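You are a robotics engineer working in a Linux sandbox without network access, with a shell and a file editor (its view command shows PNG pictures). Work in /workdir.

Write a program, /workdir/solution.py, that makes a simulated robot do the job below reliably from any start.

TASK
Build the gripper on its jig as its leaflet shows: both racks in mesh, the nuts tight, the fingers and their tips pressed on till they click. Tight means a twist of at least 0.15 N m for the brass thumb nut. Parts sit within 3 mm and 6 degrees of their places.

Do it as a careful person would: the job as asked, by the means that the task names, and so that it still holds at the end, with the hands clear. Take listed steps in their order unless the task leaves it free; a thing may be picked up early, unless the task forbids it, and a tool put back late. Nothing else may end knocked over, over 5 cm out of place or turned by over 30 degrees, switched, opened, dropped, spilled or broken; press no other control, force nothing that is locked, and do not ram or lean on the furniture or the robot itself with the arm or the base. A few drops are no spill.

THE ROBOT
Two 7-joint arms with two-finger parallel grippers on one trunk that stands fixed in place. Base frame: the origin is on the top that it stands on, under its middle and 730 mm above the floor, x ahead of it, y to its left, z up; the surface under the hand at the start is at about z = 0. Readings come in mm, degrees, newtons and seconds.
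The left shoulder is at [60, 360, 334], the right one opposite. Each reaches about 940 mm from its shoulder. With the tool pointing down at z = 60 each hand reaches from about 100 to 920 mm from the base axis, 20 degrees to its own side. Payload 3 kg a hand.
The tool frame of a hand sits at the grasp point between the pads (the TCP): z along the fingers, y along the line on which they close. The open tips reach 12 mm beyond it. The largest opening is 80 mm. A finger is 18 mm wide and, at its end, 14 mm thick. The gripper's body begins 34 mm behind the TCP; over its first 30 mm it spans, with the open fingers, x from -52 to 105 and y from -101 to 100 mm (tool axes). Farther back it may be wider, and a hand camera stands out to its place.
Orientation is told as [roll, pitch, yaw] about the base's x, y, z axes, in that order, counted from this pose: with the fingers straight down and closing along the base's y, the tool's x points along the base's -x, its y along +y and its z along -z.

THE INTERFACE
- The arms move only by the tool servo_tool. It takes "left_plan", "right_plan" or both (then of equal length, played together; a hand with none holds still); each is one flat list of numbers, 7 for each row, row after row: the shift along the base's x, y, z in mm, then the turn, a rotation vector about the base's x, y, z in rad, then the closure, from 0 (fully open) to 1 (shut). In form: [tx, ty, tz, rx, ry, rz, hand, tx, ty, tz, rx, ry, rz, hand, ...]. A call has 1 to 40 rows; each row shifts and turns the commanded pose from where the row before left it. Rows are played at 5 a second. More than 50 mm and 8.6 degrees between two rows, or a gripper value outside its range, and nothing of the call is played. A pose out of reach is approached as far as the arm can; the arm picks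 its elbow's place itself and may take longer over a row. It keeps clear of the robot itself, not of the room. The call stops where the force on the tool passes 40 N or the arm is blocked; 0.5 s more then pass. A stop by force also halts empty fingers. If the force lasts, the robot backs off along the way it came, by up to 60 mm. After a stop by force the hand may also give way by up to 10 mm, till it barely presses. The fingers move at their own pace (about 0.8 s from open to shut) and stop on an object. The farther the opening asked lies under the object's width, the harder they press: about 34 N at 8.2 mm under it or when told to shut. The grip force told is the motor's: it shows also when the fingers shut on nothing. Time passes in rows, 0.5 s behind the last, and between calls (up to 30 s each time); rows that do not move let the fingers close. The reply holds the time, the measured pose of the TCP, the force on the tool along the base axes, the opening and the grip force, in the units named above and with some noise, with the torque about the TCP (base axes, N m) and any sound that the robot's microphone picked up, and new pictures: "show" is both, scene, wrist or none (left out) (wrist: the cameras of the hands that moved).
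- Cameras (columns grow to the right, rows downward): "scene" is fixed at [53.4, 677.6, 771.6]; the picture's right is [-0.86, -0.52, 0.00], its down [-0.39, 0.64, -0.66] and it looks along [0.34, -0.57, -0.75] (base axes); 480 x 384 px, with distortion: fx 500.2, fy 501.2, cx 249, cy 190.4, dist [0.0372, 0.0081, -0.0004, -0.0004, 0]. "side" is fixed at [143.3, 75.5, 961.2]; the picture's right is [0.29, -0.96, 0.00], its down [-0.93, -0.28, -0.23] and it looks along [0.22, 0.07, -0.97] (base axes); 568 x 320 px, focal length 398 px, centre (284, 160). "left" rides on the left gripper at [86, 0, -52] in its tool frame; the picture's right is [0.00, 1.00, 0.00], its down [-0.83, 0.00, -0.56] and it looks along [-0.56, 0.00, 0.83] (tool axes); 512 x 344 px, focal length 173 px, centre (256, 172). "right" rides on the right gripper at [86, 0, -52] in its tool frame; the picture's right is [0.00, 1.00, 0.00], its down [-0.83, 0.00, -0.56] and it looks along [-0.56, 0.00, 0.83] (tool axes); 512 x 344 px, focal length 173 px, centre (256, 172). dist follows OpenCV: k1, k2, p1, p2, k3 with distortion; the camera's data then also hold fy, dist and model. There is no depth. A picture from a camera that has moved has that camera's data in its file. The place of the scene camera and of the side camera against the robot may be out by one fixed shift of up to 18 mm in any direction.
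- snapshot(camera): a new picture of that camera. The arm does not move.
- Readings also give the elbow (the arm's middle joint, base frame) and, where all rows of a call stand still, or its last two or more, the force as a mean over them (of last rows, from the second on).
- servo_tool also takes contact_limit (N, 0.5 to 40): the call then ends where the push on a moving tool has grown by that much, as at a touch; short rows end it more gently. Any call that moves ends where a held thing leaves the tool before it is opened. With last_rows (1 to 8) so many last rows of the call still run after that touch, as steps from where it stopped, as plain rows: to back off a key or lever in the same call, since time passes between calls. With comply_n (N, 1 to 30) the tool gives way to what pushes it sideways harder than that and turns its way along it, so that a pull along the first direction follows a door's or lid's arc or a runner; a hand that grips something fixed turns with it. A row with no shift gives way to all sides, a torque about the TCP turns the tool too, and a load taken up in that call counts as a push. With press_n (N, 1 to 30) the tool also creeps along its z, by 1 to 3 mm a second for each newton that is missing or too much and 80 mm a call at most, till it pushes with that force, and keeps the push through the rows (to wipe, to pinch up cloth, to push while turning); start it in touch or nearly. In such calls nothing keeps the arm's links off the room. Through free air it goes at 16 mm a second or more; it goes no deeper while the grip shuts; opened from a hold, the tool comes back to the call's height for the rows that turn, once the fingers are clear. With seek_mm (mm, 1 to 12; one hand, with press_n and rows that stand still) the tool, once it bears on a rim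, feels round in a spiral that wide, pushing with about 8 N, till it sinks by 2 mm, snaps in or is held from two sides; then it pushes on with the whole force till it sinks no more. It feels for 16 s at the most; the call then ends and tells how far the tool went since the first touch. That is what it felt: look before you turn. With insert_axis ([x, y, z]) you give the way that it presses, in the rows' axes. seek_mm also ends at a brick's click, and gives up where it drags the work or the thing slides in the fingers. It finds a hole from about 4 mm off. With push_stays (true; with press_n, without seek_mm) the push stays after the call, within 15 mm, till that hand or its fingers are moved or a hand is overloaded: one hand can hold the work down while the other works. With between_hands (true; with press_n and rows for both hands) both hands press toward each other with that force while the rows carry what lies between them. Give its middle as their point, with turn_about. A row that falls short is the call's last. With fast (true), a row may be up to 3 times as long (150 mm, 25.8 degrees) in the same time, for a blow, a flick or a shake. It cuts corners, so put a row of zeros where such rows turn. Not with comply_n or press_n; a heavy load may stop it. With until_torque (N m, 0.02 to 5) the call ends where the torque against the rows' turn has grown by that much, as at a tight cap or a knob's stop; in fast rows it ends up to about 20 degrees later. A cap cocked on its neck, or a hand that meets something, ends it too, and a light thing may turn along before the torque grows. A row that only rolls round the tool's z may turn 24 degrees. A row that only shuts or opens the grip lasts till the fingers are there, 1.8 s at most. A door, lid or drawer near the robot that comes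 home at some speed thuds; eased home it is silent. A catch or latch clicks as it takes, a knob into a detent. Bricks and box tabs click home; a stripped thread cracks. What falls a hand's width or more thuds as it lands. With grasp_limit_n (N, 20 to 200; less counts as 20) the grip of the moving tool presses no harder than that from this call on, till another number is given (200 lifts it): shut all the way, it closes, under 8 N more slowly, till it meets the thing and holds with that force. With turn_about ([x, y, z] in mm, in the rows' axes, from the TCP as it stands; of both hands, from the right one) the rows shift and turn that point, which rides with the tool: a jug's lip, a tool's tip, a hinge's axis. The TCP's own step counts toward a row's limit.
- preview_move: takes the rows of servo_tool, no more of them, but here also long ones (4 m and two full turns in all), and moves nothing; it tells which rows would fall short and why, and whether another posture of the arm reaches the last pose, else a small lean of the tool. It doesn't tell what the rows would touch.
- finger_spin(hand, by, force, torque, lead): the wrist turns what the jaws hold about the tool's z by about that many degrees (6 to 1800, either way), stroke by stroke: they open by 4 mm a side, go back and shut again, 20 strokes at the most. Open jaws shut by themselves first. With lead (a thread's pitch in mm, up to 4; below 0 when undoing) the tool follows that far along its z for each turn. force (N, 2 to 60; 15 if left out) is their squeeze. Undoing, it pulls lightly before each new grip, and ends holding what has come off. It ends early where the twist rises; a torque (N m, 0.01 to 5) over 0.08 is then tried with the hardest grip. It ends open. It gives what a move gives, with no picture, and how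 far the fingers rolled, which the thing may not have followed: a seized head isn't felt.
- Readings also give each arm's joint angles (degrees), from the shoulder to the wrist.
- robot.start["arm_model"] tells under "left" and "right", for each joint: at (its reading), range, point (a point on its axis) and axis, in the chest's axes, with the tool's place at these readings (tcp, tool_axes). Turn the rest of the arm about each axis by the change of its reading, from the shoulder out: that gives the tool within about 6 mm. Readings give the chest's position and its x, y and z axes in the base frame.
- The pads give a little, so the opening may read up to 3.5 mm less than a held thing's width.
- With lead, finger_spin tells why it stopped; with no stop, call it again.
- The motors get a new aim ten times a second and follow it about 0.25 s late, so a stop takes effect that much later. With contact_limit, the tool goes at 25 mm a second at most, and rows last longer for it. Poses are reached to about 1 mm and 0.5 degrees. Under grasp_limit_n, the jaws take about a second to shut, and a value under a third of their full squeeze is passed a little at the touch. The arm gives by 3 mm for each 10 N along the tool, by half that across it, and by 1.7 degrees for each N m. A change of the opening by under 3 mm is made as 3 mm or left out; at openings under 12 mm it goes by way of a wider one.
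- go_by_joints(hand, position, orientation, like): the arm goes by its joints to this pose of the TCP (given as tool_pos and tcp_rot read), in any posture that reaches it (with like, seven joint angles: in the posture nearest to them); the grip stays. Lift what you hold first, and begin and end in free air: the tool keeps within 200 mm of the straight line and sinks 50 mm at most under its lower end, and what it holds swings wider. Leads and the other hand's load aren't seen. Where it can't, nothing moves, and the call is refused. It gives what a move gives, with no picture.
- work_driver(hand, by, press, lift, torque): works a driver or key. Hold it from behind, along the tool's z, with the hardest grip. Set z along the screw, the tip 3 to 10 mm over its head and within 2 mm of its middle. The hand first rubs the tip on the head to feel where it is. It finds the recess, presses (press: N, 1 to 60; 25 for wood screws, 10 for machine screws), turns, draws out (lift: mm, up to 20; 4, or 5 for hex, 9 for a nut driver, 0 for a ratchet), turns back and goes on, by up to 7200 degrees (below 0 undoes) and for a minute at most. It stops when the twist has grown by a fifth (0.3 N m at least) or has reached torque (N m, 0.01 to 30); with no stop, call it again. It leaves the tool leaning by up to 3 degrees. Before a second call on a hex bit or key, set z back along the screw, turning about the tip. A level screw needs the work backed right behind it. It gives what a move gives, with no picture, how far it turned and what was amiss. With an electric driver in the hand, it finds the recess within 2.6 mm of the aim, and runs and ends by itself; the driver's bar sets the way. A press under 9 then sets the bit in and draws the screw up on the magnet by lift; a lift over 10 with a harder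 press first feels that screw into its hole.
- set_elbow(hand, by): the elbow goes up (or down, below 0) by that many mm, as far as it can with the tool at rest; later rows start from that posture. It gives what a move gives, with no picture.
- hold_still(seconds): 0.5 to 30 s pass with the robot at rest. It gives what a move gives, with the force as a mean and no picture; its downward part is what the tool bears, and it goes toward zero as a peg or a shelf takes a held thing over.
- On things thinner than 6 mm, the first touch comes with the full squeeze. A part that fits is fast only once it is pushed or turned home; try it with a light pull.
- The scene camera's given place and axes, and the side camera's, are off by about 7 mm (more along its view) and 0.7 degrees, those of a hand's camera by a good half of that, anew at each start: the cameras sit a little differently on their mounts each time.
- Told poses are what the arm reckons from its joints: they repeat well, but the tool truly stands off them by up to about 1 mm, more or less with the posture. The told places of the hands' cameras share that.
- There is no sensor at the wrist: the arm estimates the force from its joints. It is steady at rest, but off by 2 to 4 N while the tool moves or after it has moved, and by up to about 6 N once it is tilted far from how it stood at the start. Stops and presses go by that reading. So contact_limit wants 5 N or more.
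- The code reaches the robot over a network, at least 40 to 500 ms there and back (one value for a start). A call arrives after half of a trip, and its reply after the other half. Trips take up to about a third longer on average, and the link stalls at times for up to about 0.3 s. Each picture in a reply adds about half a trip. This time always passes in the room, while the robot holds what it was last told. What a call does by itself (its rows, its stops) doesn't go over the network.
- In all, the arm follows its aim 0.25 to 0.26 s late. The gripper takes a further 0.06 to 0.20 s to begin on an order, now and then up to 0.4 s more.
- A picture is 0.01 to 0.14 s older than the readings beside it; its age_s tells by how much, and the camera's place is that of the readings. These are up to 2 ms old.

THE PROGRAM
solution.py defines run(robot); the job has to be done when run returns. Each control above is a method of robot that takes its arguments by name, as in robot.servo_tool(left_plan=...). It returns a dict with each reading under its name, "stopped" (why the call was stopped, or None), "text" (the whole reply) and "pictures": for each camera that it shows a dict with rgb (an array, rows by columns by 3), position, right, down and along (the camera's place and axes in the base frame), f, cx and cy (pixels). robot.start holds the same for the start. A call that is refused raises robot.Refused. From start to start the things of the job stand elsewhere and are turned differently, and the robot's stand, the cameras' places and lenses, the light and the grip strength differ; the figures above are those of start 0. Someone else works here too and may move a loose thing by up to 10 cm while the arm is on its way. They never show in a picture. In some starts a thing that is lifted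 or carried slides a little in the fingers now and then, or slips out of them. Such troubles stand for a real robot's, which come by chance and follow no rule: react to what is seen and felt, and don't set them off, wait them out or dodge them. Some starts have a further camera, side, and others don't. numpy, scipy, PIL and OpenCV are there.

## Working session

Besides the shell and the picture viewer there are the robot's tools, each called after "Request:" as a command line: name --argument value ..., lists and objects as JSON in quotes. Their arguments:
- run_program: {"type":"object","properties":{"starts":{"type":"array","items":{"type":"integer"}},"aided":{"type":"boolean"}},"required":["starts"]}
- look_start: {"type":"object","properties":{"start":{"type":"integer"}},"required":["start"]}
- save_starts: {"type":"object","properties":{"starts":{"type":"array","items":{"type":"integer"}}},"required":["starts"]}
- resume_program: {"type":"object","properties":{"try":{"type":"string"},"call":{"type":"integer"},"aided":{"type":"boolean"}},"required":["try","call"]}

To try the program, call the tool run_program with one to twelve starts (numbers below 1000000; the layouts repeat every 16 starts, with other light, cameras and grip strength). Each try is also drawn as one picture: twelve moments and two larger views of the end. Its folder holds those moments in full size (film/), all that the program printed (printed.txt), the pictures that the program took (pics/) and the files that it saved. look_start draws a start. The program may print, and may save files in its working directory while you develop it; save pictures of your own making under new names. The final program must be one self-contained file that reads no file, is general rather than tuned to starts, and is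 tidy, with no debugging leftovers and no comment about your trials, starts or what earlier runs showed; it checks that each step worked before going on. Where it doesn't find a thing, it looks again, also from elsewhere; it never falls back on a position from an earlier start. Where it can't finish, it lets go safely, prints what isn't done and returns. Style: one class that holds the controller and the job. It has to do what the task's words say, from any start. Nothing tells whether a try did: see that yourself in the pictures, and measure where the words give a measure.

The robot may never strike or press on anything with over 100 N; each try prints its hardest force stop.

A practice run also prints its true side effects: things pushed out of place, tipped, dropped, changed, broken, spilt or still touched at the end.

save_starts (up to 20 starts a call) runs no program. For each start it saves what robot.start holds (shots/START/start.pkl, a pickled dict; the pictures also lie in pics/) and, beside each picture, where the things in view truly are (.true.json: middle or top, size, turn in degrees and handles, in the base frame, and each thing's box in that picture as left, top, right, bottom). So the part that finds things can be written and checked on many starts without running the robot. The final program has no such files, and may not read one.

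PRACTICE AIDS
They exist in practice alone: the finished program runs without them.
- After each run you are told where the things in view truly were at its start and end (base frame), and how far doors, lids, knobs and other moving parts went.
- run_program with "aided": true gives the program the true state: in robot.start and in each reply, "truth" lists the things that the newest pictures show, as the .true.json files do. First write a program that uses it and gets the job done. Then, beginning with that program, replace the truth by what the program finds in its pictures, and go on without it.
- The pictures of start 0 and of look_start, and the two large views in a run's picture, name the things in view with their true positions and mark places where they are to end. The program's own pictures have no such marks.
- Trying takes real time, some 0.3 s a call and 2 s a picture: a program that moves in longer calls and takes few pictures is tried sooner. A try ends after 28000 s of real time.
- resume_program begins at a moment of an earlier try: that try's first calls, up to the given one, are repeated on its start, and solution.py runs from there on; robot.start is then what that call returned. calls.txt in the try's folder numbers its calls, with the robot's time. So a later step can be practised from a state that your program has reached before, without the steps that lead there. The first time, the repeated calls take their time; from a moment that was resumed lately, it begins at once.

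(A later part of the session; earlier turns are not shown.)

```bash
cd /workdir/dev; cat d_kinds.py; cat build.sh; cat x_debug.py; cat x_drop.py
```

```text
# ---------------------------------------------------------------- how each part lies, is gripped and is fitted

def resting(b, down):
    """The pose in which the body lies on the bench on its side that faces `down`."""
    planes = ConvexHull(b.hull).equations
    nearness = (planes[:, :3] @ unit(down)) / -(planes[:, :3] @ b.middle + planes[:, 3])
    p = pose(rotation=Rotation.align_vectors([-EZ], [planes[nearness.argmax(), :3]])[0].as_matrix())
    return raised(p, -apply(p, b.hull)[:, 2].min())


def make_grips(b, sites):
    """Tool poses in the body's axes that pinch it at the sites (point, closing axis, width, demerit) and touch no more."""
    tools, widths, costs = [], [], []
    for point, axis, width, demerit in sites:
        along = EX if axis[2] else -EZ
        base = pose(point, np.array([np.cross(axis, along), axis, along]).T)
        points = hand_points(round(width + 2))
        room = np.where(points[:, 2] < -30, 2.0, 0.3)
        for angle, (x, z), flip in product(np.arange(0, 360, 7.5), ((0, 0), (0, 4.5), (0, 9), (5.5, 9), (-5.5, 9)), (0, 180)):
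            tool = base @ turn(EY, angle) @ turn(EZ, flip) @ shift(-x, 0, -z)
            local = apply(tool, points)
            near = np.all((local > b.hull.min(0) - 2) & (local < b.hull.max(0) + 2), axis=1)
            if np.all(depth_outside(b, local[near]) > room[near]):
                tools.append(tool), widths.append(width), costs.append(demerit + (abs(x) * 2 + z) / 30)
    return SimpleNamespace(tools=np.array(tools), widths=np.array(widths), costs=np.array(costs))


def rough_grips(kind, p):
    """Grips from above across the middle of a part that lies at p, at any angle."""
    hull, tools, widths = apply(p, kind.body.hull), [], []
    tips = np.r_[apply(p, kind.centre)[:2], max(hull[:, 2].min() + 3, hull[:, 2].max() - 25)]
    for yaw, lean in product(range(0, 360, 10), (0, -15, 15, 30)):
        tool = raised(pose(tips) @ turn(EZ, yaw) @ turn(EY, lean) @ DOWN @ shift(0, 0, -12), abs(lean) / 6)
        across = apply(inverse(tool), hull)[:, 1]
        tools.append(inverse(p) @ tool @ shift(0, (across.min() + across.max()) / 2, 0)), widths.append(np.ptp(across))
    return SimpleNamespace(tools=np.array(tools), widths=np.array(widths), costs=np.array(widths) / 20)


def make_plan(hand, twin, grips, index, twins=(), spots=(), rough=False):
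    """Which hand takes a part by which grip, and then fits it as one of the twins or sets it down at one of the spots."""
    return SimpleNamespace(hand=hand, twin=twin, grip=grips.tools[index], width=grips.widths[index],
                           twins=twins, spots=spots, rough=rough)


def make_kind(name, b, colour, folds, downs, sites, entry, play=(0.5, 0.5, 0.1, 0.1, 0.1, 0.5), lean=23, press=0,
              coloured=None, shell=None):
    """A kind of part. It looks the same after 1/folds of a turn. It is fitted over `entry` mm by a tool that leans
    by `lean` degrees at most, is pressed home with `press` newtons, and then has that play (mm, degrees)."""
    grips = make_grips(b, sites)
    grips.final = lean_of(grips.tools) < lean
    cloud = np.random.default_rng(0).uniform(b.hull.min(0), b.hull.max(0), (9000, 3))
    return SimpleNamespace(name=name, body=b, colour=colour, folds=folds, entry=entry, press=press, coloured=coloured,
                           centre=cloud[depth_outside(b, cloud) < 0].mean(0),
                           play=np.r_[play[:5], play[5] if folds <= 2 else 0.01],
                           twins=np.array([turn(EZ, 360 * i / folds) for i in range(folds)]),
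                           rests=np.array([resting(shell or b, down) for down in downs]), grips=grips)


def make_steps():
    """The leaflet's steps: the part's name, its kind, the part that it sits on, and its place on that part."""
    motor = make_kind('motor', MOTOR, 'brass', 24, [-EZ, EX], [((0, 0, 34), EY, 24.9, 0), ((0, 0, 18), EY, 24, 0.5)], 6,
                      coloured=body([rod(0, 0, 12.45, 24.8, 39.3)]))
    housing = make_kind('housing', HOUSING, 'red', 2, [-EZ, EX, EY],
                        [((0, 0, z), EX, 46.6, z // 28) for z in (17.5, 25, 28)] + [((0, 0, 17.5), EZ, 35, 0.5)], 64.5)
    guide = make_kind('guide', GUIDE, 'dark', 2, [-EZ, EZ, EY],
                      [((x, 0, 8), EY, 47, abs(x) / 60) for x in (-45, -22, 22, 45)] + [((0, 33, 8), EX, 15.5, 2)], 29.5)
    pinion = make_kind('pinion', PINION, 'brass', 10, [-EZ, EX, EZ],
                       [((0, 0, z), apply(turn(EZ, a), EY), *rest) for a in (0, 18) for z, *rest in ((19, 14.1, 0), (21.5, 14.1, 0.7), (8.5, 22.5, 2))], 17.5)
    pinion.grips.final &= pinion.grips.widths < 20
    rack = make_kind('rack', RACK, 'cream', 1, [-EZ, -EY, EY],
                     [((-20.35, -1.4, 24), EX, 12.1, 0), ((-20.35, -1.4, 24), EY, 8.15, 1)]
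                     + [((-20.35, y, 27), EX, 12.1, 1.2) for y in (-3.9, 1.1)] + [((3, y, 4.75), EZ, 9.5, 2) for y in (0, -3)],
                     23.6, (2, 0.3, 0.1, 1, 0.1, 0.2))
    cover = make_kind('cover', COVER, 'grey', 2, [-EZ, EZ],
                      [((x, 0, 5), EY, 46.9, abs(x) / 60) for x in (-45, -22, 22, 45)] + [((0, 35, 5), EX, 18, 2)], 21.7)
    nut = make_kind('nut', NUT, 'brass', 24, [-EZ, EX, EZ], [((0, 0, 12), EY, 19.7, 0), ((0, 0, 8), EY, 19.7, 0.2)],
                    9.5, lean=1)
    nut.grips.final &= np.abs(nut.grips.tools[:, 0, 3]) < 1
    finger = make_kind('finger', FINGER, 'dark', 1, [EX, -EZ, -EX, -EY, EY],
                       [((-4.55, -15, z), EY, 18.1, 0) for z in (31, 38, 45)] + [((-4.55, -15, z), EX, 8, 1) for z in (31, 45)]
                       + [((-4, -8.7, 8), EY, 32.2, 0.6), ((-2, -15, 38), EY, 18.1, 0.8), ((-3, -15, 30.6), EZ, 61.3, 2)],
                       13, (2, 0.7, 0.2, 2, 0.7, 0.7), lean=8, press=28)
    tip = make_kind('tip', TIP, 'orange', 2, [EX, EY, EZ, -EZ],
                    [((0, 0, 13), EY, 24.5, 0), ((0, 0, 13), EX, 14, 0.5), ((0, 0, 11), EZ, 22, 0.8)],
                    17, (2, 1.5, 0.3, 2, 0.7, 0.7), lean=8, press=28,
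                    shell=body([box(-7.5, 7.5, -12.5, 12.5, 0, 22)]))
    tip.grips.final |= (lean_of(tip.grips.tools) < 61) & (tip.grips.tools[:, 2, 0] > 0) & (tip.grips.widths > 24)
    on_post, on_blade = shift(-20.35, -1.375, 18.7) @ turn(EZ, 180), shift(-4.55, -15, 44.3)
    return [('motor', motor, 'jig', shift(0, 0, 20)), ('housing', housing, 'jig', shift(0, 0, 26)),
            ('guide', guide, 'jig', shift(0, 0, 61)), ('pinion', pinion, 'motor', shift(0, 0, 45)),
            ('first rack', rack, 'guide', shift(-15.7, -13.6, 4)),
            ('second rack', rack, 'guide', turn(EZ, 180) @ shift(-15.7, -13.6, 4)),
            ('cover', cover, 'jig', shift(0, 0, 75)),
            ('first nut', nut, 'jig', shift(0, 33, 81)), ('second nut', nut, 'jig', shift(0, -33, 81)),
            ('first finger', finger, 'first rack', on_post), ('second finger', finger, 'second rack', on_post),
            ('first tip', tip, 'first finger', on_blade), ('second tip', tip, 'second finger', on_blade)]


def eased(kind, places, grips):
    """Tool poses [place, grip] that set a part down. Where the hand would touch the bench, they hold the part a
    little tilted, if it then tips the rest of the way by itself."""
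    exact, hull = places[:, None] @ grips, kind.body.hull - kind.centre
    tools, back = exact.copy(), -exact[..., :3, 1] * np.sign(exact[..., 2, :1])
    for angle in (7.5, 15, 22.5, 30):
        i, j = np.nonzero((lowest(tools, hand_points(30)) < SKIM + 0.5) & (exact[..., 2, 2] < 0.2))
        tilted, more, most = np.tile(np.eye(4), (3, len(i), 1, 1))
        for p, extra in ((tilted, 0), (more, 7), (most, 8)):
            p[:, :3, :3] = Rotation.from_rotvec(back[i, j] * np.radians(angle + extra)).as_matrix() @ places[i, :3, :3]
        steady = lowest(most, hull) < lowest(more, hull)
        tilted[:, :3, 3] = np.c_[(places[i] @ np.r_[kind.centre, 1])[:, :2], -lowest(tilted, hull)]
        tools[i[steady], j[steady]] = (tilted @ shift(*-kind.centre) @ grips[j])[steady]
    return tools


def usable_grips(kind):
    """The ways in which a kind of part can lie; for each, the grips that can take it there, and that can set it down so."""
    rests = np.array([rest @ twin for rest in kind.rests for twin in (kind.twins[:1] if rest[2, 2] ** 2 > 0.99 else kind.twins)])
    return rests, *((lowest(tools, hand_points(30)) > SKIM) & (tools[..., 2, 2] < -0.15) & (np.abs(tools[..., 2, 1]) < 0.13)
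                    for tools in (rests[:, None] @ kind.grips.tools, eased(kind, rests, kind.grips.tools)))


def likely_poses(volume, kind, rests, most):
    """The best few (score, pose) for a part of the kind in each of the rests."""
    for rest in rests:
        span = 360 / kind.folds if rest[2, 2] ** 2 > 0.99 else 360
        for score, place in search(volume, make_template(kind.body, rest, kind.coloured), kind.colour, span, most):
            yield score, place @ rest


def fit_seated(part, goal, views, hiders, heights=(0,)):
    """Fits a part that sits near the goal, within its play, at the best of the heights over it."""
    play = part.kind.play
    starts = [goal @ shift(x, 0, z) for x in ((0, -2.5, 2.5, -5, 5) if play[0] > 1 else (0,)) for z in heights]
    fits = [fit_pose(part.body.alone, p, views, stiffness(play, goal[:3, :3]), (3, 2, 1.5, 1.5), hiders, 0.15) for p in starts]
    return max(fits, key=lambda fit: fit[1] - 0.01 * np.linalg.norm(fit[0][:3, 3] - goal[:3, 3]))


def fit_jaw(group, home, last, views, hiders):
    """Fits a rack with what sits on it. It may have slid from its home, and leans inward under their weight."""
    def merit(p, agreed):
        return agreed - 0.006 * np.linalg.norm(p[:3, 3] - last[:3, 3])
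    starts = [home @ shift(x, 0, 0) @ turn(EX, a) for x in np.arange(-10.5, 26, 1.5) for a in (0, -2, -4)[:2 * len(group) - 1]]
    starts.sort(key=lambda p: -merit(p, agreement([edge_equations(group, p, view, 1.5, hiders) for view in views])))
    pull = stiffness([2, 0.4, 0.2, 1.5, 0.3, 0.3], home[:3, :3])
    return max((fit_pose(group, p, views, pull, (2.5, 2, 1.5), hiders, 0.15) for p in starts[:4]), key=lambda fit: merit(*fit))


def fit_lying(kind, start, views, windows, hiders=(), sway=0.3):
    """Fits a part that lies on the bench. Its tilt is kept, unless it fits clearly better when propped on something."""
    spin = 0.01 if kind.folds > 2 and start[2, 2] ** 2 > 0.99 else 7
    p, agreed = fit_pose(kind.body.alone, start, views, stiffness([4, 4, 0.7, 0.05, 0.05, spin]), windows, hiders, sway)
    if 0.3 < agreed < 0.75:
        propped, better = fit_pose(kind.body.alone, p, views, stiffness([4, 4, 3, 6, 6, spin]), (4, *windows), hiders, sway)
        if better > max(agreed + 0.13, 0.65) and lowest(propped, kind.body.hull) > -3.5:
            return propped, better
    return p, agreed


def tumbled_poses(kind, views, middle, reach, things):
    """Poses at any tilt and height, within reach of the middle, in which a part fills what the views show in its colour."""
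    b, rng = kind.body, np.random.default_rng(0)
    corner, shape = np.r_[middle[:2] - reach, 0], (reach, reach, int(middle[2] + reach) // 2)
    spots = corner + 2 * (np.moveaxis(np.indices(shape), 0, -1).reshape(reach ** 2, -1, 3) + 0.5)
    shown = sum(sample(classify(view)[..., COLOURS.index(kind.colour)], np.clip(project(view, spots), -9, 999)) for view in views)
    shown, spots = (shown.ravel() / len(views)) ** 2, spots.reshape(-1, 3)
    some = np.flatnonzero(shown > 0.2)
    for other, p in things:
        near = some[np.linalg.norm(spots[some] - apply(p, other.middle), axis=1) < other.radius]
        for few in np.array_split(near, len(near) // 20000 + 1):
            shown[few[depth_outside(other, apply(inverse(p), spots[few])) < -0.5]] = -0.3
    cloud = rng.uniform(b.hull.min(0) - 7, b.hull.max(0) + 7, (9000, 3))
    depth = depth_outside(b, cloud)
    points = np.r_[cloud[depth_outside(kind.coloured or b, cloud) < 0][:90], cloud[(depth > 2) & (depth < 7)][:90]] - kind.centre

    def merit(turns, places):
        cells = np.int32((points @ turns.as_matrix().transpose(0, 2, 1) + places[:, None] - corner) / 2)
        values = shown[np.ravel_multi_index(cells.T, shape, mode='clip')] - (cells.T[2] < 0)
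        return values[:-90].mean(0) - 0.7 * np.maximum(values[-90:], 0).mean(0)

    odds = np.maximum(shown[some], 0) ** 3
    if not odds.sum():
        return []
    places = spots[rng.choice(some, 12000, p=odds / odds.sum())]
    upright = Rotation.from_rotvec(rng.uniform(0, 7, (6000, 1)) * EZ) * Rotation.from_matrix(rng.choice(kind.rests, 6000)[:, :3, :3])
    turns = Rotation.concatenate([upright, Rotation.random(6000, random_state=0)])
    best = np.argsort(-merit(turns, places))[:60]
    for spread in np.geomspace(5, 0.7, 12):
        steps = spread * rng.normal(size=(60, 40, 6)) * (np.arange(40) > 0)[:, None]
        best, steps = np.repeat(best, 40), steps.reshape(-1, 6)
        turns, places = Rotation.from_rotvec(steps[:, 3:] / (b.radius + 6)) * turns[best], places[best] + 0.6 * steps[:, :3]
        merits = merit(turns, places)
        best = merits.reshape(60, 40).argmax(1) + 40 * np.arange(60)
    return [pose(places[i], turns[i].as_matrix()) @ shift(*-kind.centre) for i in best[np.argsort(-merits[best])]]


def fit_tumbled(kind, views, middle, reach, things):
    """Fits a part that lies anyhow on or against the things. Returns its pose or None, and its agreement."""
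    starts, fits = tumbled_poses(kind, views, middle, reach, things)[:24], [(None, 0)]
    for start in starts:
        p, agreed = fit_pose(kind.body.alone, start, views, stiffness([4, 4, 4, 8, 8, 8]), (5, 4, 3, 2, 1.5, 1.5), things)
        points = apply(p, kind.body.points)
        if points[:, 2].min() > -4 and all(np.mean(depth_outside(b, apply(inverse(q), points)) < -1.5) < 0.1 for b, q in things):
            fits.append((p, agreed))
    return max(fits, key=lambda fit: fit[1])


def cheapest(costs, most):
    """The indices of the lowest few finite costs."""
    order = np.argsort(costs, axis=None, kind='stable')[:most]
    return [np.unravel_index(i, costs.shape) for i in order if costs.flat[i] < np.inf]
#!/bin/sh
cd /workdir/dev; cat a_geom.py b_parts.py c_vision.py c_search.py d_arm.py d_kinds.py "$@" > ../solution.py


# ================= DEBUG (development only)
import pickle, time, traceback
np.set_printoptions(precision=1, suppress=True, linewidth=200)
LOG = open('log.txt', 'w')
CENTRE = {'motor': ('gear motor', (0, 0, 31.5)), 'housing': ('motor housing', (0, 0, 17.5)), 'guide': ('rack guide', (0, 0, 7)), 'pinion': ('brass pinion', (0, 0, 12)), 'cover': ('slotted cover', (0, 0, 3)), 'rack': ('toothed rack', (0, 0, 16)), 'nut': ('brass thumb nut', (0, 0, 8)), 'finger': ('gripper finger', (0, -8.8, 31)), 'tip': ('rubber fingertip', (0, 0, 11))}
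def log(*a): print(*a, file=LOG, flush=True)
def d6(d): return np.r_[d[:3], np.degrees(d[3:])]
import re
def terse(text):
    lines = [l for l in text.split('\n') if l and not l.startswith(('left_', 'right_', 'chest', 'clock', 'Pictures', 'pictures', 'left joints', 'right joints', 'stops so far', '  left', '  right', 'truth'))]
    t = re.sub(r"(left|right) joints allow a turn[^\]]*\]|stops so far: \d+, the hardest at \d+ N|; the commanded[^\n]*", '', ' '.join(lines))
    return t.replace('the force on the tool changed by as much as was asked', 'touch').replace(' (left hand)', '').replace(' (right hand)', '').strip()
class Spy:
    def __init__(s, robot): s.r, s.start, s.Refused, s.n, s.truth, s.B = robot, robot.start, robot.Refused, 0, None, None
    def __getattr__(s, name):
        def call(**k):
            s.n += 1
            r = getattr(s.r, name)(**k)
            if r.get('truth'): s.truth = r['truth']
            opts = {a: b for a, b in k.items() if 'plan' not in a and a not in ('insert_axis', 'hand', 'contact_limit')}
            extra = terse(r['text'])
            if name == 'preview_move':
                if 'fall short' in r['text']: log(f'   #{s.n} preview', r['text'][:110].replace('\n', ' '))
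            elif name != 'snapshot' and (opts or extra) and not (extra.endswith('touch') and not opts):
                h = s.B.hand
                log(f'   #{s.n}', *opts.values(), 'z', r[h + '_tool_pos'][2], 'F', r[h + '_ft_force'], 'w', r[h + '_gripper_width'], '|', extra[:300])
            return r
        return call
G = GripperBuilder
def wrap(name, after):
    f = getattr(G, name)
    def g(self, *a, **k):
        before = {'held': self.held.pose.copy() if self.held else None, 'jig': self.built['jig'].pose.copy() if self.built else None, 'p': [getattr(x, 'pose', None) for x in a if isinstance(x, SimpleNamespace)]}
        r = f(self, *a, **k); after(self, r, before, *a, **k); return r
    setattr(G, name, g)
def vs_truth(B, kind, p):
    T = [t for t in B.robot.truth or [] if t['name'] == CENTRE[kind.name][0]]
    if not T or p is None: return ''
    c = apply(p, CENTRE[kind.name][1]); t = min(T, key=lambda t: np.linalg.norm(c - t['centre']))
    return f"est-true {c - t['centre']} yaw {np.degrees(np.arctan2(p[1, 0], p[0, 0])):.1f}/{t['yaw']} tilt {np.degrees(np.arccos(p[2, 2].clip(-1, 1))):.1f}/{t['tilt']}"
NV = [0]
def dump(B, v, *_):
    v.n = NV[0]; NV[0] += 1
    pickle.dump({'rgb': v.rgb, 'told': v.told, 'camera': v.camera, 'tool': v.tool, 'f': v.f, 'centre': v.centre, 'opening': B.opening(), 'truth': B.robot.truth, 'hand': B.hand,
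                 'things': [(getattr(getattr(t, 'kind', None), 'name', 'jig'), t.pose, t in B.built.values() if False else any(t is u for u in B.built.values())) for t in [*B.built.values(), *B.loose] if t.pose is not None],
                 'held': (B.held.part.kind.name, B.held.pose) if B.held else None}, open(f'view_{v.n:03d}.pkl', 'wb'))
wrap('look', dump)
_fit_pose = fit_pose
LAST = [0, 0]
def fit_pose(*a, **k):
    r = _fit_pose(*a, **k); LAST[:] = round(float(r[1]), 2), LAST[0]; return r
_fit_seated = fit_seated
def fit_seated(*a):
    r = _fit_seated(*a); LAST[0] = round(float(r[1]), 2); return r
wrap('calibrate', lambda B, r, b: log('calibrate', B.hand, d6(difference(np.eye(4), B.mounts[B.hand])), 'jig', d6(difference(turn(EZ, 90), B.built['jig'].pose))))
wrap('survey', lambda B, r, b: log('survey missing', [p.kind.name for p in B.loose if p.pose is None], f'#{B.robot.n}'))
wrap('refit', lambda B, r, b, part, views: log('  refit', part.kind.name, f'v{views[-1].n}', d6(difference(b['p'][0], part.pose)), LAST[0], vs_truth(B, part.kind, part.pose)))
wrap('study', lambda B, r, b, part: b['p'][0] is not part.pose and log('  study', part.kind.name, f'v{NV[0] - 1}', vs_truth(B, part.kind, part.pose)))
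wrap('take', lambda B, r, b, part, plan: r and log('  take', r, plan.hand, 'ROUGH' * plan.rough, 'lean', lean_of(B.tool()).round(), 'w', B.opening(), 'spot', [p[:2, 3].round() for p in plan.spots[:1]], f'#{B.robot.n}'))
wrap('refit_held', lambda B, r, b, view: log('  held', f'v{view.n}', d6(difference(b['held'], B.held.pose)), LAST[1], LAST[0], vs_truth(B, B.held.part.kind, view.tool @ B.held.pose)))
wrap('refit_assembly', lambda B, r, b, views, seat=None, newest=None: seat and log('  assembly', d6(difference(B.jig_as_seen[B.hand], B.built['jig'].pose)), *(['seat', d6(difference(B.built['jig'].pose @ inverse(b['jig']) @ b['p'][0], seat.pose))] if seat is not B.built['jig'] else []), LAST[0]))
wrap('sink', lambda B, r, b, place, *a: log('    sink', a, r, 'at', d6(difference(np.eye(4), inverse(place) @ B.tool() @ B.held.pose))))
wrap('push', lambda B, r, b, place, *a, **k: log('    push', a, 'at', d6(difference(np.eye(4), inverse(place) @ B.tool() @ B.held.pose))))
wrap('sits', lambda B, r, b, part, seat, offset: log('  confirm', r, f'v{NV[0] - 1}', part.pose is not None and d6(difference(seat.pose @ offset, part.pose)), LAST[0], vs_truth(B, part.kind, part.pose)))
wrap('work_on', lambda B, r, b, name, *a: r and log('DONE', name, f"#{B.robot.n} t={B.reading['clock']} cpu={time.process_time():.0f}"))
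wrap('find_again', lambda B, r, b: log('find_again missing', [p.kind.name for p in B.loose if p.pose is None], f'v{NV[0] - 1} #{B.robot.n}'))
wrap('tell_rest', lambda B, r, b, part: log('  rest', part.kind.name, part.pose[:3, 3].round(), part.pose[2, :3].round(2), vs_truth(B, part.kind, part.pose)))
wrap('approach', lambda B, r, b, *a: r and lean_of(B.tool()) < 25 and abs(B.reading[B.hand + '_joint angles'][4]) > 90 and log('  FLIPPED', B.reading[B.hand + '_joint angles']))
wrap('lose', lambda B, r, b, part, point: log('  lose', part.kind.name, point.round(), 'from jig', (point - B.built['jig'].pose[:3, 3])[:2].round()))
wrap('set_down', lambda B, r, b, *a: log('  set_down', B.tool()[:3, 3].round(), f'#{B.robot.n}'))
wrap('tighten', lambda B, r, b, *a: log('  tighten', r, f'#{B.robot.n}'))
wrap('centre_jaws', lambda B, r, b: log('centre', r, f'v{NV[0] - 1} #{B.robot.n}', [(d6(difference(np.eye(4), inverse(B.places()[n]) @ B.built[n].pose)), vs_truth(B, B.built[n].kind, B.built[n].pose)) for n in ('first rack', 'second rack')]))
_print = print
def print(*a, **k):
    _print(*a, **k)
    if not k: log('PRINT', *a, f'v{NV[0] - 1}', 'agreed', LAST[0])
_shade = hollowness
def hollowness(*a):
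    r = _shade(*a); log('    shade', r); return r
def run(robot):
    spy = Spy(robot); spy.B = B = G(spy)
    try: B.build()
    except Exception: log(traceback.format_exc()); print(traceback.format_exc()[-500:])
import random
_travel = G.travel
DROPS = {}
def travel(self, goal, onward=(), opening=None):
    if not DROPS:
        random.seed(int(abs(self.robot.start['left_tool_pos'][0] * 10 + self.robot.start['pictures']['left']['rgb'].sum()) % 9973))
        DROPS.update({k: 1 for k in random.sample(['motor', 'pinion', 'rack', 'nut', 'finger', 'tip', 'guide', 'cover', 'pinion', 'rack', 'nut', 'tip'], 4)}); log('DROPS', DROPS)
    if self.held and DROPS.get(self.held.part.kind.name) and np.linalg.norm(goal[:2, 3] - self.aim[:2, 3]) > 60:
        for corners in self.routes(goal, self.riders()):
            if self.in_reach(corners):
                DROPS[self.held.part.kind.name] = 0
                path = [p for a, b in zip([self.aim] + corners, corners[:-1]) for p in line(a, b, 30, 7)]
                far = [i for i, p in enumerate(path) if np.linalg.norm(p[:2, 3] - self.built['jig'].pose[:2, 3]) > 100]
                if not far: DROPS[self.held.part.kind.name] = 1; break
                self.play(path[:random.choice(far) + 1])
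                log('DROP', self.held.part.kind.name, self.aim[:3, 3], 'jig', self.built['jig'].pose[:2, 3]); self.set_opening(self.held.width + 12); self.set_opening(0)
                break
    return _travel(self, goal, onward, opening)
G.travel = travel
```

```bash
cd /workdir/dev; cat a_geom.py b_parts.py c_vision.py
```

```text
from contextlib import suppress
from functools import lru_cache
from itertools import chain, product
from types import SimpleNamespace

import cv2
import numpy as np
from scipy.linalg import block_diag
from scipy.ndimage import grey_dilation
from scipy.spatial import ConvexHull
from scipy.spatial.transform import Rotation

EX, EY, EZ = np.eye(3)


# ---------------------------------------------------------------- poses (4 x 4, mm)

def pose(position=(0, 0, 0), rotation=np.eye(3)):
    result = np.eye(4)
    result[:3, :3], result[:3, 3] = rotation, position
    return result


def turn(axis, degrees):
    return pose(rotation=Rotation.from_rotvec(np.radians(degrees) * unit(axis)).as_matrix())


def shift(x, y, z):
    return pose((x, y, z))


def inverse(p):
    return pose(-p[:3, :3].T @ p[:3, 3], p[:3, :3].T)


def apply(p, points):
    return np.asarray(points, float) @ p[:3, :3].T + p[:3, 3]


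def unit(v):
    v = np.asarray(v, float)
    return v / (np.linalg.norm(v, axis=-1, keepdims=True) + 1e-12)


def rotvec(matrix):
    return Rotation.from_matrix(matrix[:3, :3]).as_rotvec()


def nudged(p, step):
    """The pose shifted by step[:3] and turned about its own origin by step[3:], in outer axes."""
    return pose(p[:3, 3] + step[:3], Rotation.from_rotvec(step[3:]).as_matrix() @ p[:3, :3])


def difference(a, b):
    """The step that nudges pose a onto pose b."""
    return np.r_[b[:3, 3] - a[:3, 3], rotvec(b[:3, :3] @ a[:3, :3].T)]


# ---------------------------------------------------------------- solids

def prism(outline, z0, z1, top=None, cut=False):
    low = np.c_[outline, np.full(len(outline), z0)].astype(float)
    high = np.c_[outline if top is None else top, np.full(len(outline), z1)].astype(float)
    edges = [(ring[i - 1], ring[i]) for ring in (low, high) for i in range(len(ring))]
    return SimpleNamespace(corners=np.r_[low, high], edges=edges + list(zip(low, high)), cut=cut, round=None)


def rectangle(x0, x1, y0, y1):
    return [(x0, y0), (x1, y0), (x1, y1), (x0, y1)]


def box(x0, x1, y0, y1, z0, z1, cut=False):
    return prism(rectangle(x0, x1, y0, y1), z0, z1, cut=cut)


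def rod(x, y, radius, z0, z1, top=None, cut=False):
    top = radius if top is None else top
    angles = np.linspace(0, 2 * np.pi, 16 if radius < 15 else 40, endpoint=False)
    circle = np.c_[np.cos(angles), np.sin(angles)]
    solid = prism([x, y] + radius * circle, z0, z1, [x, y] + top * circle, cut)
    solid.edges, solid.round = [], (x, y, radius, top, z0, z1)
    return solid


def edgeless(solid):
    """The solid as a stand-in for something ragged: it takes up room, but has no edges to look for."""
    solid.edges, solid.round = [], None
    return solid


def edge_samples(solids, spacing):
    points, tangents = [], []
    for solid in solids:
        for a, b in solid.edges:
            count = max(1, int(np.linalg.norm(b - a) / spacing + 0.3))
            points += [a + (b - a) * (i + 0.5) / count for i in range(count)]
            tangents += [unit(b - a)] * count
        if solid.round:
            x, y, r0, r1, z0, z1 = solid.round
            for radius, z in ((r0, z0), (r1, z1)):
                for a in np.linspace(0, 2 * np.pi, 4 * max(2, int(1.6 * radius / spacing + 0.4)), endpoint=False):
                    points.append([x + radius * np.cos(a), y + radius * np.sin(a), z])
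                    tangents.append([-np.sin(a), np.cos(a), 0])
    return np.array(points), np.array(tangents)


def body(solids, spacing=2.0):
    """A rigid body made of convex solids, some of them cut out, with points along its creases."""
    planes = [np.unique(np.round(ConvexHull(s.corners).equations, 5), axis=0) for s in solids]
    for plane, solid in zip(planes, solids):
        plane[:, 3] -= 0.02 if solid.cut else 0.005
    corners = np.concatenate([s.corners for s in solids if not s.cut])
    b = SimpleNamespace(planes=np.concatenate(planes), first=np.cumsum([0] + [len(p) for p in planes[:-1]]),
                        cut=np.array([s.cut for s in solids]), hull=corners[ConvexHull(corners).vertices],
                        rounds=[s.round for s in solids if s.round and not s.cut], spacing=spacing, solids=solids,
                        pieces=[(plane, s.corners) for plane, s in zip(planes, solids) if not s.cut])
    b.alone = [(b, np.eye(4))]
    b.middle = (corners.min(0) + corners.max(0)) / 2
    b.radius = np.linalg.norm(corners - b.middle, axis=1).max()
    points, tangents = edge_samples(solids, spacing)
    across = unit(np.cross(tangents, np.where(np.abs(tangents[:, 2:]) > 0.9, EX, EZ)))
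    other = np.cross(tangents, across)
    filled = sum(depth_outside(b, points + 0.45 * (np.cos(a) * across + np.sin(a) * other)) < 0
                 for a in (np.arange(12) + 0.5) * np.pi / 6)
    b.crease = filled % 6 > 0
    b.points, b.tangents = points[b.crease], tangents[b.crease]
    return b


def depth_outside(b, points):
    """Roughly the signed distance of points from a body, never more than the true one."""
    each = np.maximum.reduceat(points @ b.planes[:, :3].T + b.planes[:, 3], b.first, axis=1)
    distance = each[:, ~b.cut].min(1)
    return np.maximum(distance, -each[:, b.cut].min(1)) if b.cut.any() else distance


def first_hit(b, eye, rays):
    """How far along each ray (as a multiple of it) the body begins; inf where it is missed."""
    slope = rays @ b.planes[:, :3].T
    slope[np.abs(slope) < 1e-9] = 1e-9
    t = -(b.planes[:, :3] @ eye + b.planes[:, 3]) / slope
    enter = np.maximum.reduceat(np.where(slope < 0, t, 0), b.first, axis=1)
    leave = np.minimum.reduceat(np.where(slope > 0, t, np.inf), b.first, axis=1)
    hit = enter[:, ~b.cut]
    for k in np.flatnonzero(b.cut):
        hit = np.where((hit >= enter[:, k, None]) & (hit < leave[:, k, None]), leave[:, k, None], hit)
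    return np.where(hit < leave[:, ~b.cut], hit, np.inf).min(1)


def outline_of_rounds(b, eye):
    points, tangents = [np.zeros((0, 3))], [np.zeros((0, 3))]
    for x, y, r0, r1, z0, z1 in b.rounds:
        offset = eye[:2] - [x, y]
        count = int((z1 - z0) / b.spacing)
        reach = (r0 + (r1 - r0) * (eye[2] - z0) / (z1 - z0)) / (np.linalg.norm(offset) + 1e-9)
        if count and abs(reach) < 0.9:
            along = (np.arange(count)[:, None] + 0.5) / count
            for side in (-1, 1):
                a = np.arctan2(offset[1], offset[0]) + side * np.arccos(reach)
                low, high = (np.array([x + r * np.cos(a), y + r * np.sin(a), z]) for r, z in ((r0, z0), (r1, z1)))
                points.append(low + along * (high - low))
                tangents.append(np.tile(unit(high - low), (count, 1)))
    return np.concatenate(points), np.concatenate(tangents)


# ---------------------------------------------------------------- the robot's and the bench's shapes (mm)

SIDES = {'left': 1, 'right': -1}
DOWN = pose(rotation=np.diag([-1.0, 1, -1]))
FINGER_BOXES = [((-9, 0, -6), (9, 14.5, 12)), ((-10.5, 4, -16), (10.5, 21, -6)), ((-10.5, 4, -36), (10.5, 27, -16))]
HAND_BOXES = [((-27, -103, -50), (27, 103, -32.5)), ((-53, -103, -128), (35, 103, -43)),
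              ((69, -18, -85), (101, 18, -49)), ((35, -12, -128), (106, 12, -58))]
WRIST_RADIUS, SKIM = 62, 1.4
JAW = body([box(-10, 10, -0.5, 16, -7, 13),
            prism(rectangle(-11.5, 11.5, 10, 30), -24, -6, rectangle(-10.5, 10.5, 5, 18)),
            box(-11.5, 11.5, 4, 30, -40, -22)], 50)
PALM = body([box(-30, 30, -110, 110, -90, -32)], 200)
FOOT = np.array([(-90, -70), (60, -97), (110, -55), (132, 0), (110, 55), (60, 97), (-90, 70)])
TRUNK = body([rod(10, 0, 52, 0, 62), box(-110, 74, -29, 29, 85, 130), rod(5, 0, 24, 130, 700)]
             + [solid for y in (-360, 360) for solid in (rod(60, y, 72, 0, 400), prism(FOOT + [0, y], 0, 25))], 500)
LEAFLET = body([prism(rectangle(0, 193, -210, 210), 0, 262, rectangle(183, 193, -210, 210))], 12)
NEIGHBOUR = body([box(-500, 500, -900, -440, 0, 110), box(150, 500, -900, -430, 0, 265)], 2000)
BLOCK_HEIGHT = 12
CELL, MAP_CORNER, MAP_SIZE = 2.0, np.array([-200.0, -800]), (560, 880)

JIG = body([box(-70, 70, -55, 55, 0, 7.8), rod(0, 0, 44.3, 7.8, 26), rod(0, 0, 13.05, 20, 26, cut=True)]
           + [rod(0, y, 2.85, 26, 90.5) for y in (-33, 33)]
           + [rod(x, y, 4, 7.8, 8.2) for x in (-59.5, 59.5) for y in (-44.5, 44.5)], 3)


# ---------------------------------------------------------------- the parts, each with its origin at its foot

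PITCH = 2 * np.pi
BOTH = (-1, 1)
MOTOR = body([rod(0, 0, 12, 0, 24.8), rod(0, 0, 12.45, 24.8, 39.3), rod(0, 0, 3, 39.3, 62.5)])
HOUSING = body([box(-23.3, 23.3, -40.2, 40.2, 0, 35), rod(0, 0, 13.2, 0, 35, cut=True)]
               + [rod(0, 33 * s, 3.43, 0, 35, cut=True) for s in BOTH], 2.5)
GUIDE = body([box(-57.9, 57.9, -23.5, 23.5, 0, 4), box(-9, 9, -40.5, 40.5, 0, 4), rod(0, 0, 3.5, 0, 4, cut=True)]
             + [solid for s in BOTH for solid in (box(-57.9, 57.9, *sorted((19.7 * s, 23.5 * s)), 4, 13.4),
                                                  box(*sorted((15 * s, 57.9 * s)), -7.6, 7.6, 4, 13.4),
                                                  rod(0, 33 * s, 7.75, 4, 14), rod(0, 33 * s, 3.46, 0, 14, cut=True))], 3)
PINION = body([edgeless(rod(0, 0, 10.5, 0, 9.3)), rod(0, 0, 7.05, 9, 23.6), rod(0, 0, 3.2, 9, 23.6, cut=True)], 1.6)
RACK = body([box(-28.3, 28.3, -5.5, 1.35, 0, 9.5), box(-26.4, -14.3, -5.45, 2.7, 9.5, 30.4),
             prism(rectangle(-26.4, -14.3, -5.45, 2.7), 30.4, 31.7, rectangle(-25.2, -15.5, -4.25, 1.5))]
            + [prism(np.array([(-2.2, 1.35), (-0.8, 5.5), (0.8, 5.5), (2.2, 1.35)]) + [i * PITCH, 0], 4, 5.7) for i in range(-3, 5)])
COVER = body([box(-57.9, 57.9, -23.45, 23.45, 0, 6), box(-9, 9, -40.8, 40.8, 0, 6), rod(0, 0, 7.7, 0, 6, cut=True)]
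             + [solid for s in BOTH for solid in (box(*sorted((4.4 * s, 52.75 * s)), *sorted((10.5 * s, 19.5 * s)), 0, 6, True),
                                                  rod(0, 33 * s, 3.25, 0, 6, cut=True))], 3)
NUT = body([rod(0, 0, 7, 0, 3.3), rod(0, 0, 9.85, 3.3, 15.9), rod(0, 0, 3.25, 0, 15.9, cut=True)], 1.6)
FINGER = body([box(-9, 9, -24.8, 7.4, 0, 15.9), box(-8.55, -0.55, -24, -5.9, 15.9, 61.3), box(-6.3, 6.3, -4.3, 4.3, 0, 13, True)])
TIP = body([box(-6.7, 6.7, -12.1, 12.1, 0.2, 21.7), box(-4.35, 4.35, -9.35, 9.35, 0, 17, True)], 1.6)


# ---------------------------------------------------------------- pictures

def told_place(picture):
    u, _, vt = np.linalg.svd(np.array([picture['right'], picture['down'], picture['along']], float).T)
    return pose(picture['position'], u @ vt)


def make_view(picture, mount, tool, opening):
    """A hand camera's picture, with the hand's own fingers as things that hide the rest."""
    told, rgb = told_place(picture), np.asarray(picture['rgb'])
    hiders = [(JAW, tool @ turn(EZ, a) @ shift(0, opening / 2, 0)) for a in (0, 180)] + [(PALM, tool)]
    return SimpleNamespace(told=told, camera=told @ mount, tool=tool, f=float(picture['f']), rgb=rgb, hiders=hiders,
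                           centre=np.array([picture['cx'], picture['cy']]) - 0.5,
                           image=cv2.GaussianBlur(np.sqrt(rgb.astype(np.float32) + 4), (0, 0), 0.5))


def project(view, points):
    local = apply(inverse(view.camera), points)
    return local[..., :2] / np.maximum(local[..., 2:], 1e-3) * view.f + view.centre


def in_picture(view, pixels, border=4):
    size = np.array(view.rgb.shape[1::-1]) - 1
    return np.all((pixels > border) & (pixels < size - border), axis=-1)


def unhidden(view, points, hiders):
    eye = view.camera[:3, 3]
    seen = np.ones(len(points), bool)
    for b, p in hiders:
        rays = points - eye
        to_middle = apply(p, b.middle) - eye
        near = seen & (np.linalg.norm(np.cross(unit(rays), to_middle), axis=1) < b.radius)
        if near.any():
            hit = first_hit(b, apply(inverse(p), eye), rays[near] @ p[:3, :3])
            seen[near] = hit > 1 - 0.7 / np.linalg.norm(rays[near], axis=1)
    return seen


def visible_edges(b, p, view, hiders):
    """Points on the body's edges that the view shows: in space, in the picture, and the edge's normal there."""
    points, tangents = outline_of_rounds(b, apply(inverse(p), view.camera[:3, 3]))
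    points, tangents = apply(p, np.r_[b.points, points]), np.r_[b.tangents, tangents] @ p[:3, :3].T
    pixels = project(view, points)
    keep = in_picture(view, pixels) & (np.abs(np.sum(unit(points - view.camera[:3, 3]) * tangents, axis=1)) < 0.96)
    keep[keep] = unhidden(view, points[keep], [*view.hiders, *hiders])
    along = unit(project(view, points[keep] + 0.5 * tangents[keep]) - pixels[keep])
    return points[keep], pixels[keep], along[:, ::-1] * [-1, 1]


def sample(image, pixels, method=cv2.INTER_LINEAR):
    pixels = np.asarray(pixels, np.float32)
    return cv2.remap(image, pixels[..., 0], pixels[..., 1], method, borderMode=cv2.BORDER_REPLICATE)


def find_edges(view, pixels, normals, window):
    """For each pixel, how far along its normal the likeliest edge lies, and how clear that edge is (0 to 1)."""
    steps = np.arange(-window - 1, window + 1.01, 0.5)
    line = pixels[:, None] + steps[:, None] * normals[:, None]
    side = 0.8 * normals[:, None, ::-1] * [1, -1]
    left, middle, right = (sample(view.image, line + k * side, cv2.INTER_CUBIC) for k in (-1, 0, 1))
    profile = (left + middle + right) / 3
    slope = np.linalg.norm(profile[:, 2:] - profile[:, :-2], axis=2)
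    askew = np.linalg.norm(left - right, axis=2)[:, 2:-2] / 1.6
    before, here, after = slope[:, :-2], slope[:, 1:-1], slope[:, 2:]
    clarity = np.clip((here - 1.2 * askew - 0.12) / 0.6, 0, 1) * (here >= after) * (here > before)
    merit = clarity * np.minimum(here, 3) ** 0.3 * np.exp(-0.5 * (steps[2:-2] / (0.6 * window)) ** 2)
    at = np.arange(len(pixels)), merit.argmax(1)
    bend = np.minimum(before[at] - 2 * here[at] + after[at], -1e-6)
    return steps[2:-2][at[1]] + np.clip(0.25 * (before[at] - after[at]) / bend, -0.25, 0.25), clarity[at]


def edge_equations(group, p, view, window, hiders=()):
    """Rows that tie a step of a group's pose, and one of the camera's mount, to the offsets of the edges found."""
    bodies = [(b, p @ offset) for b, offset in group]
    points, pixels, normals = map(np.concatenate, zip(*(visible_edges(*one, view, [*bodies, *hiders]) for one in bodies)))
    if not len(points):
        return np.zeros((0, 12)), np.zeros(0), np.zeros(0)
    local = apply(inverse(view.camera), points)
    inner = np.c_[normals, -np.sum(normals * local[:, :2], axis=1) / local[:, 2]] * view.f / local[:, 2:]
    outer = inner @ view.camera[:3, :3].T
    rows = np.c_[outer, np.cross(points - p[:3, 3], outer), -inner, -np.cross(local, inner)]
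    return (rows, *find_edges(view, pixels, normals, window))


def robust_step(equations, pull, offset, window, sway=0.35):
    """Least squares over views that each may stand `sway` mm off, with a prior `pull` towards `offset`."""
    step, slack = np.zeros(len(pull)), [np.zeros(3)] * len(equations)
    for _ in range(5):
        normal, side, parts = pull.copy(), pull @ offset, []
        for (rows, offsets, clarity), s in zip(equations, slack):
            rows, moves = rows[:, :len(pull)], rows[:, :3]
            weight = 2 * clarity / (1 + ((offsets - rows @ step - moves @ s) / (0.27 * window)) ** 2)
            own = np.linalg.inv(moves.T @ (moves * weight[:, None]) + np.eye(3) / sway ** 2)
            shared, own_side = rows.T @ (moves * weight[:, None]), moves.T @ (weight * offsets)
            normal += rows.T @ (rows * weight[:, None]) - shared @ own @ shared.T
            side += rows.T @ (weight * offsets) - shared @ own @ own_side
            parts.append((own, shared, own_side))
        step = np.linalg.solve(normal, side)
        slack = [own @ (own_side - shared.T @ step) for own, shared, own_side in parts]
    return step


def agreement(equations, within=0.9):
    """The share of a body's visible edges that the pictures bear out."""
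    found = np.concatenate([np.minimum(2 * clarity, 1) * (np.abs(offsets) < within) for _, offsets, clarity in equations])
    return found.sum() / (len(found) + 6)


def stiffness(spread, axes=np.eye(3)):
    """A prior for a pose step from its spreads along and about the given axes (mm, degrees)."""
    frame = np.kron(np.eye(2), axes)
    return frame @ np.diag(np.r_[spread[:3], np.radians(spread[3:])] ** -2.0) @ frame.T


def fit_pose(group, start, views, pull, windows=(4, 3, 2, 1.5, 1.5), hiders=(), sway=0.3):
    """The pose near `start` at which the edges of a group of bodies lie on those of the pictures, and their agreement."""
    p = start
    for window in windows:
        equations = [edge_equations(group, p, view, window, hiders) for view in views]
        p = nudged(p, robust_step(equations, pull, difference(p, start), window, sway))
    return p, agreement([edge_equations(group, p, view, 1.5, hiders) for view in views])


def fit_mount(group, start, views, mount):
    """Fits a group's pose and the way the camera sits on the hand together. Returns both, and their agreement."""
    p, pull = start, block_diag(stiffness([8, 8, 1.5, 0.3, 0.3, 4]), stiffness([3, 3, 7, 0.4, 0.4, 0.4]))
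    for window in (8, 6, 4, 3, 2, 1.5, 1.5, 1.5):
        for view in views:
            view.camera = view.told @ mount
        equations = [edge_equations(group, p, view, window) for view in views]
        step = robust_step(equations, pull, np.r_[difference(p, start), difference(mount, np.eye(4))], window)
        p, mount = nudged(p, step[:6]), mount @ nudged(np.eye(4), step[6:])
    return p, mount, agreement(equations)
```

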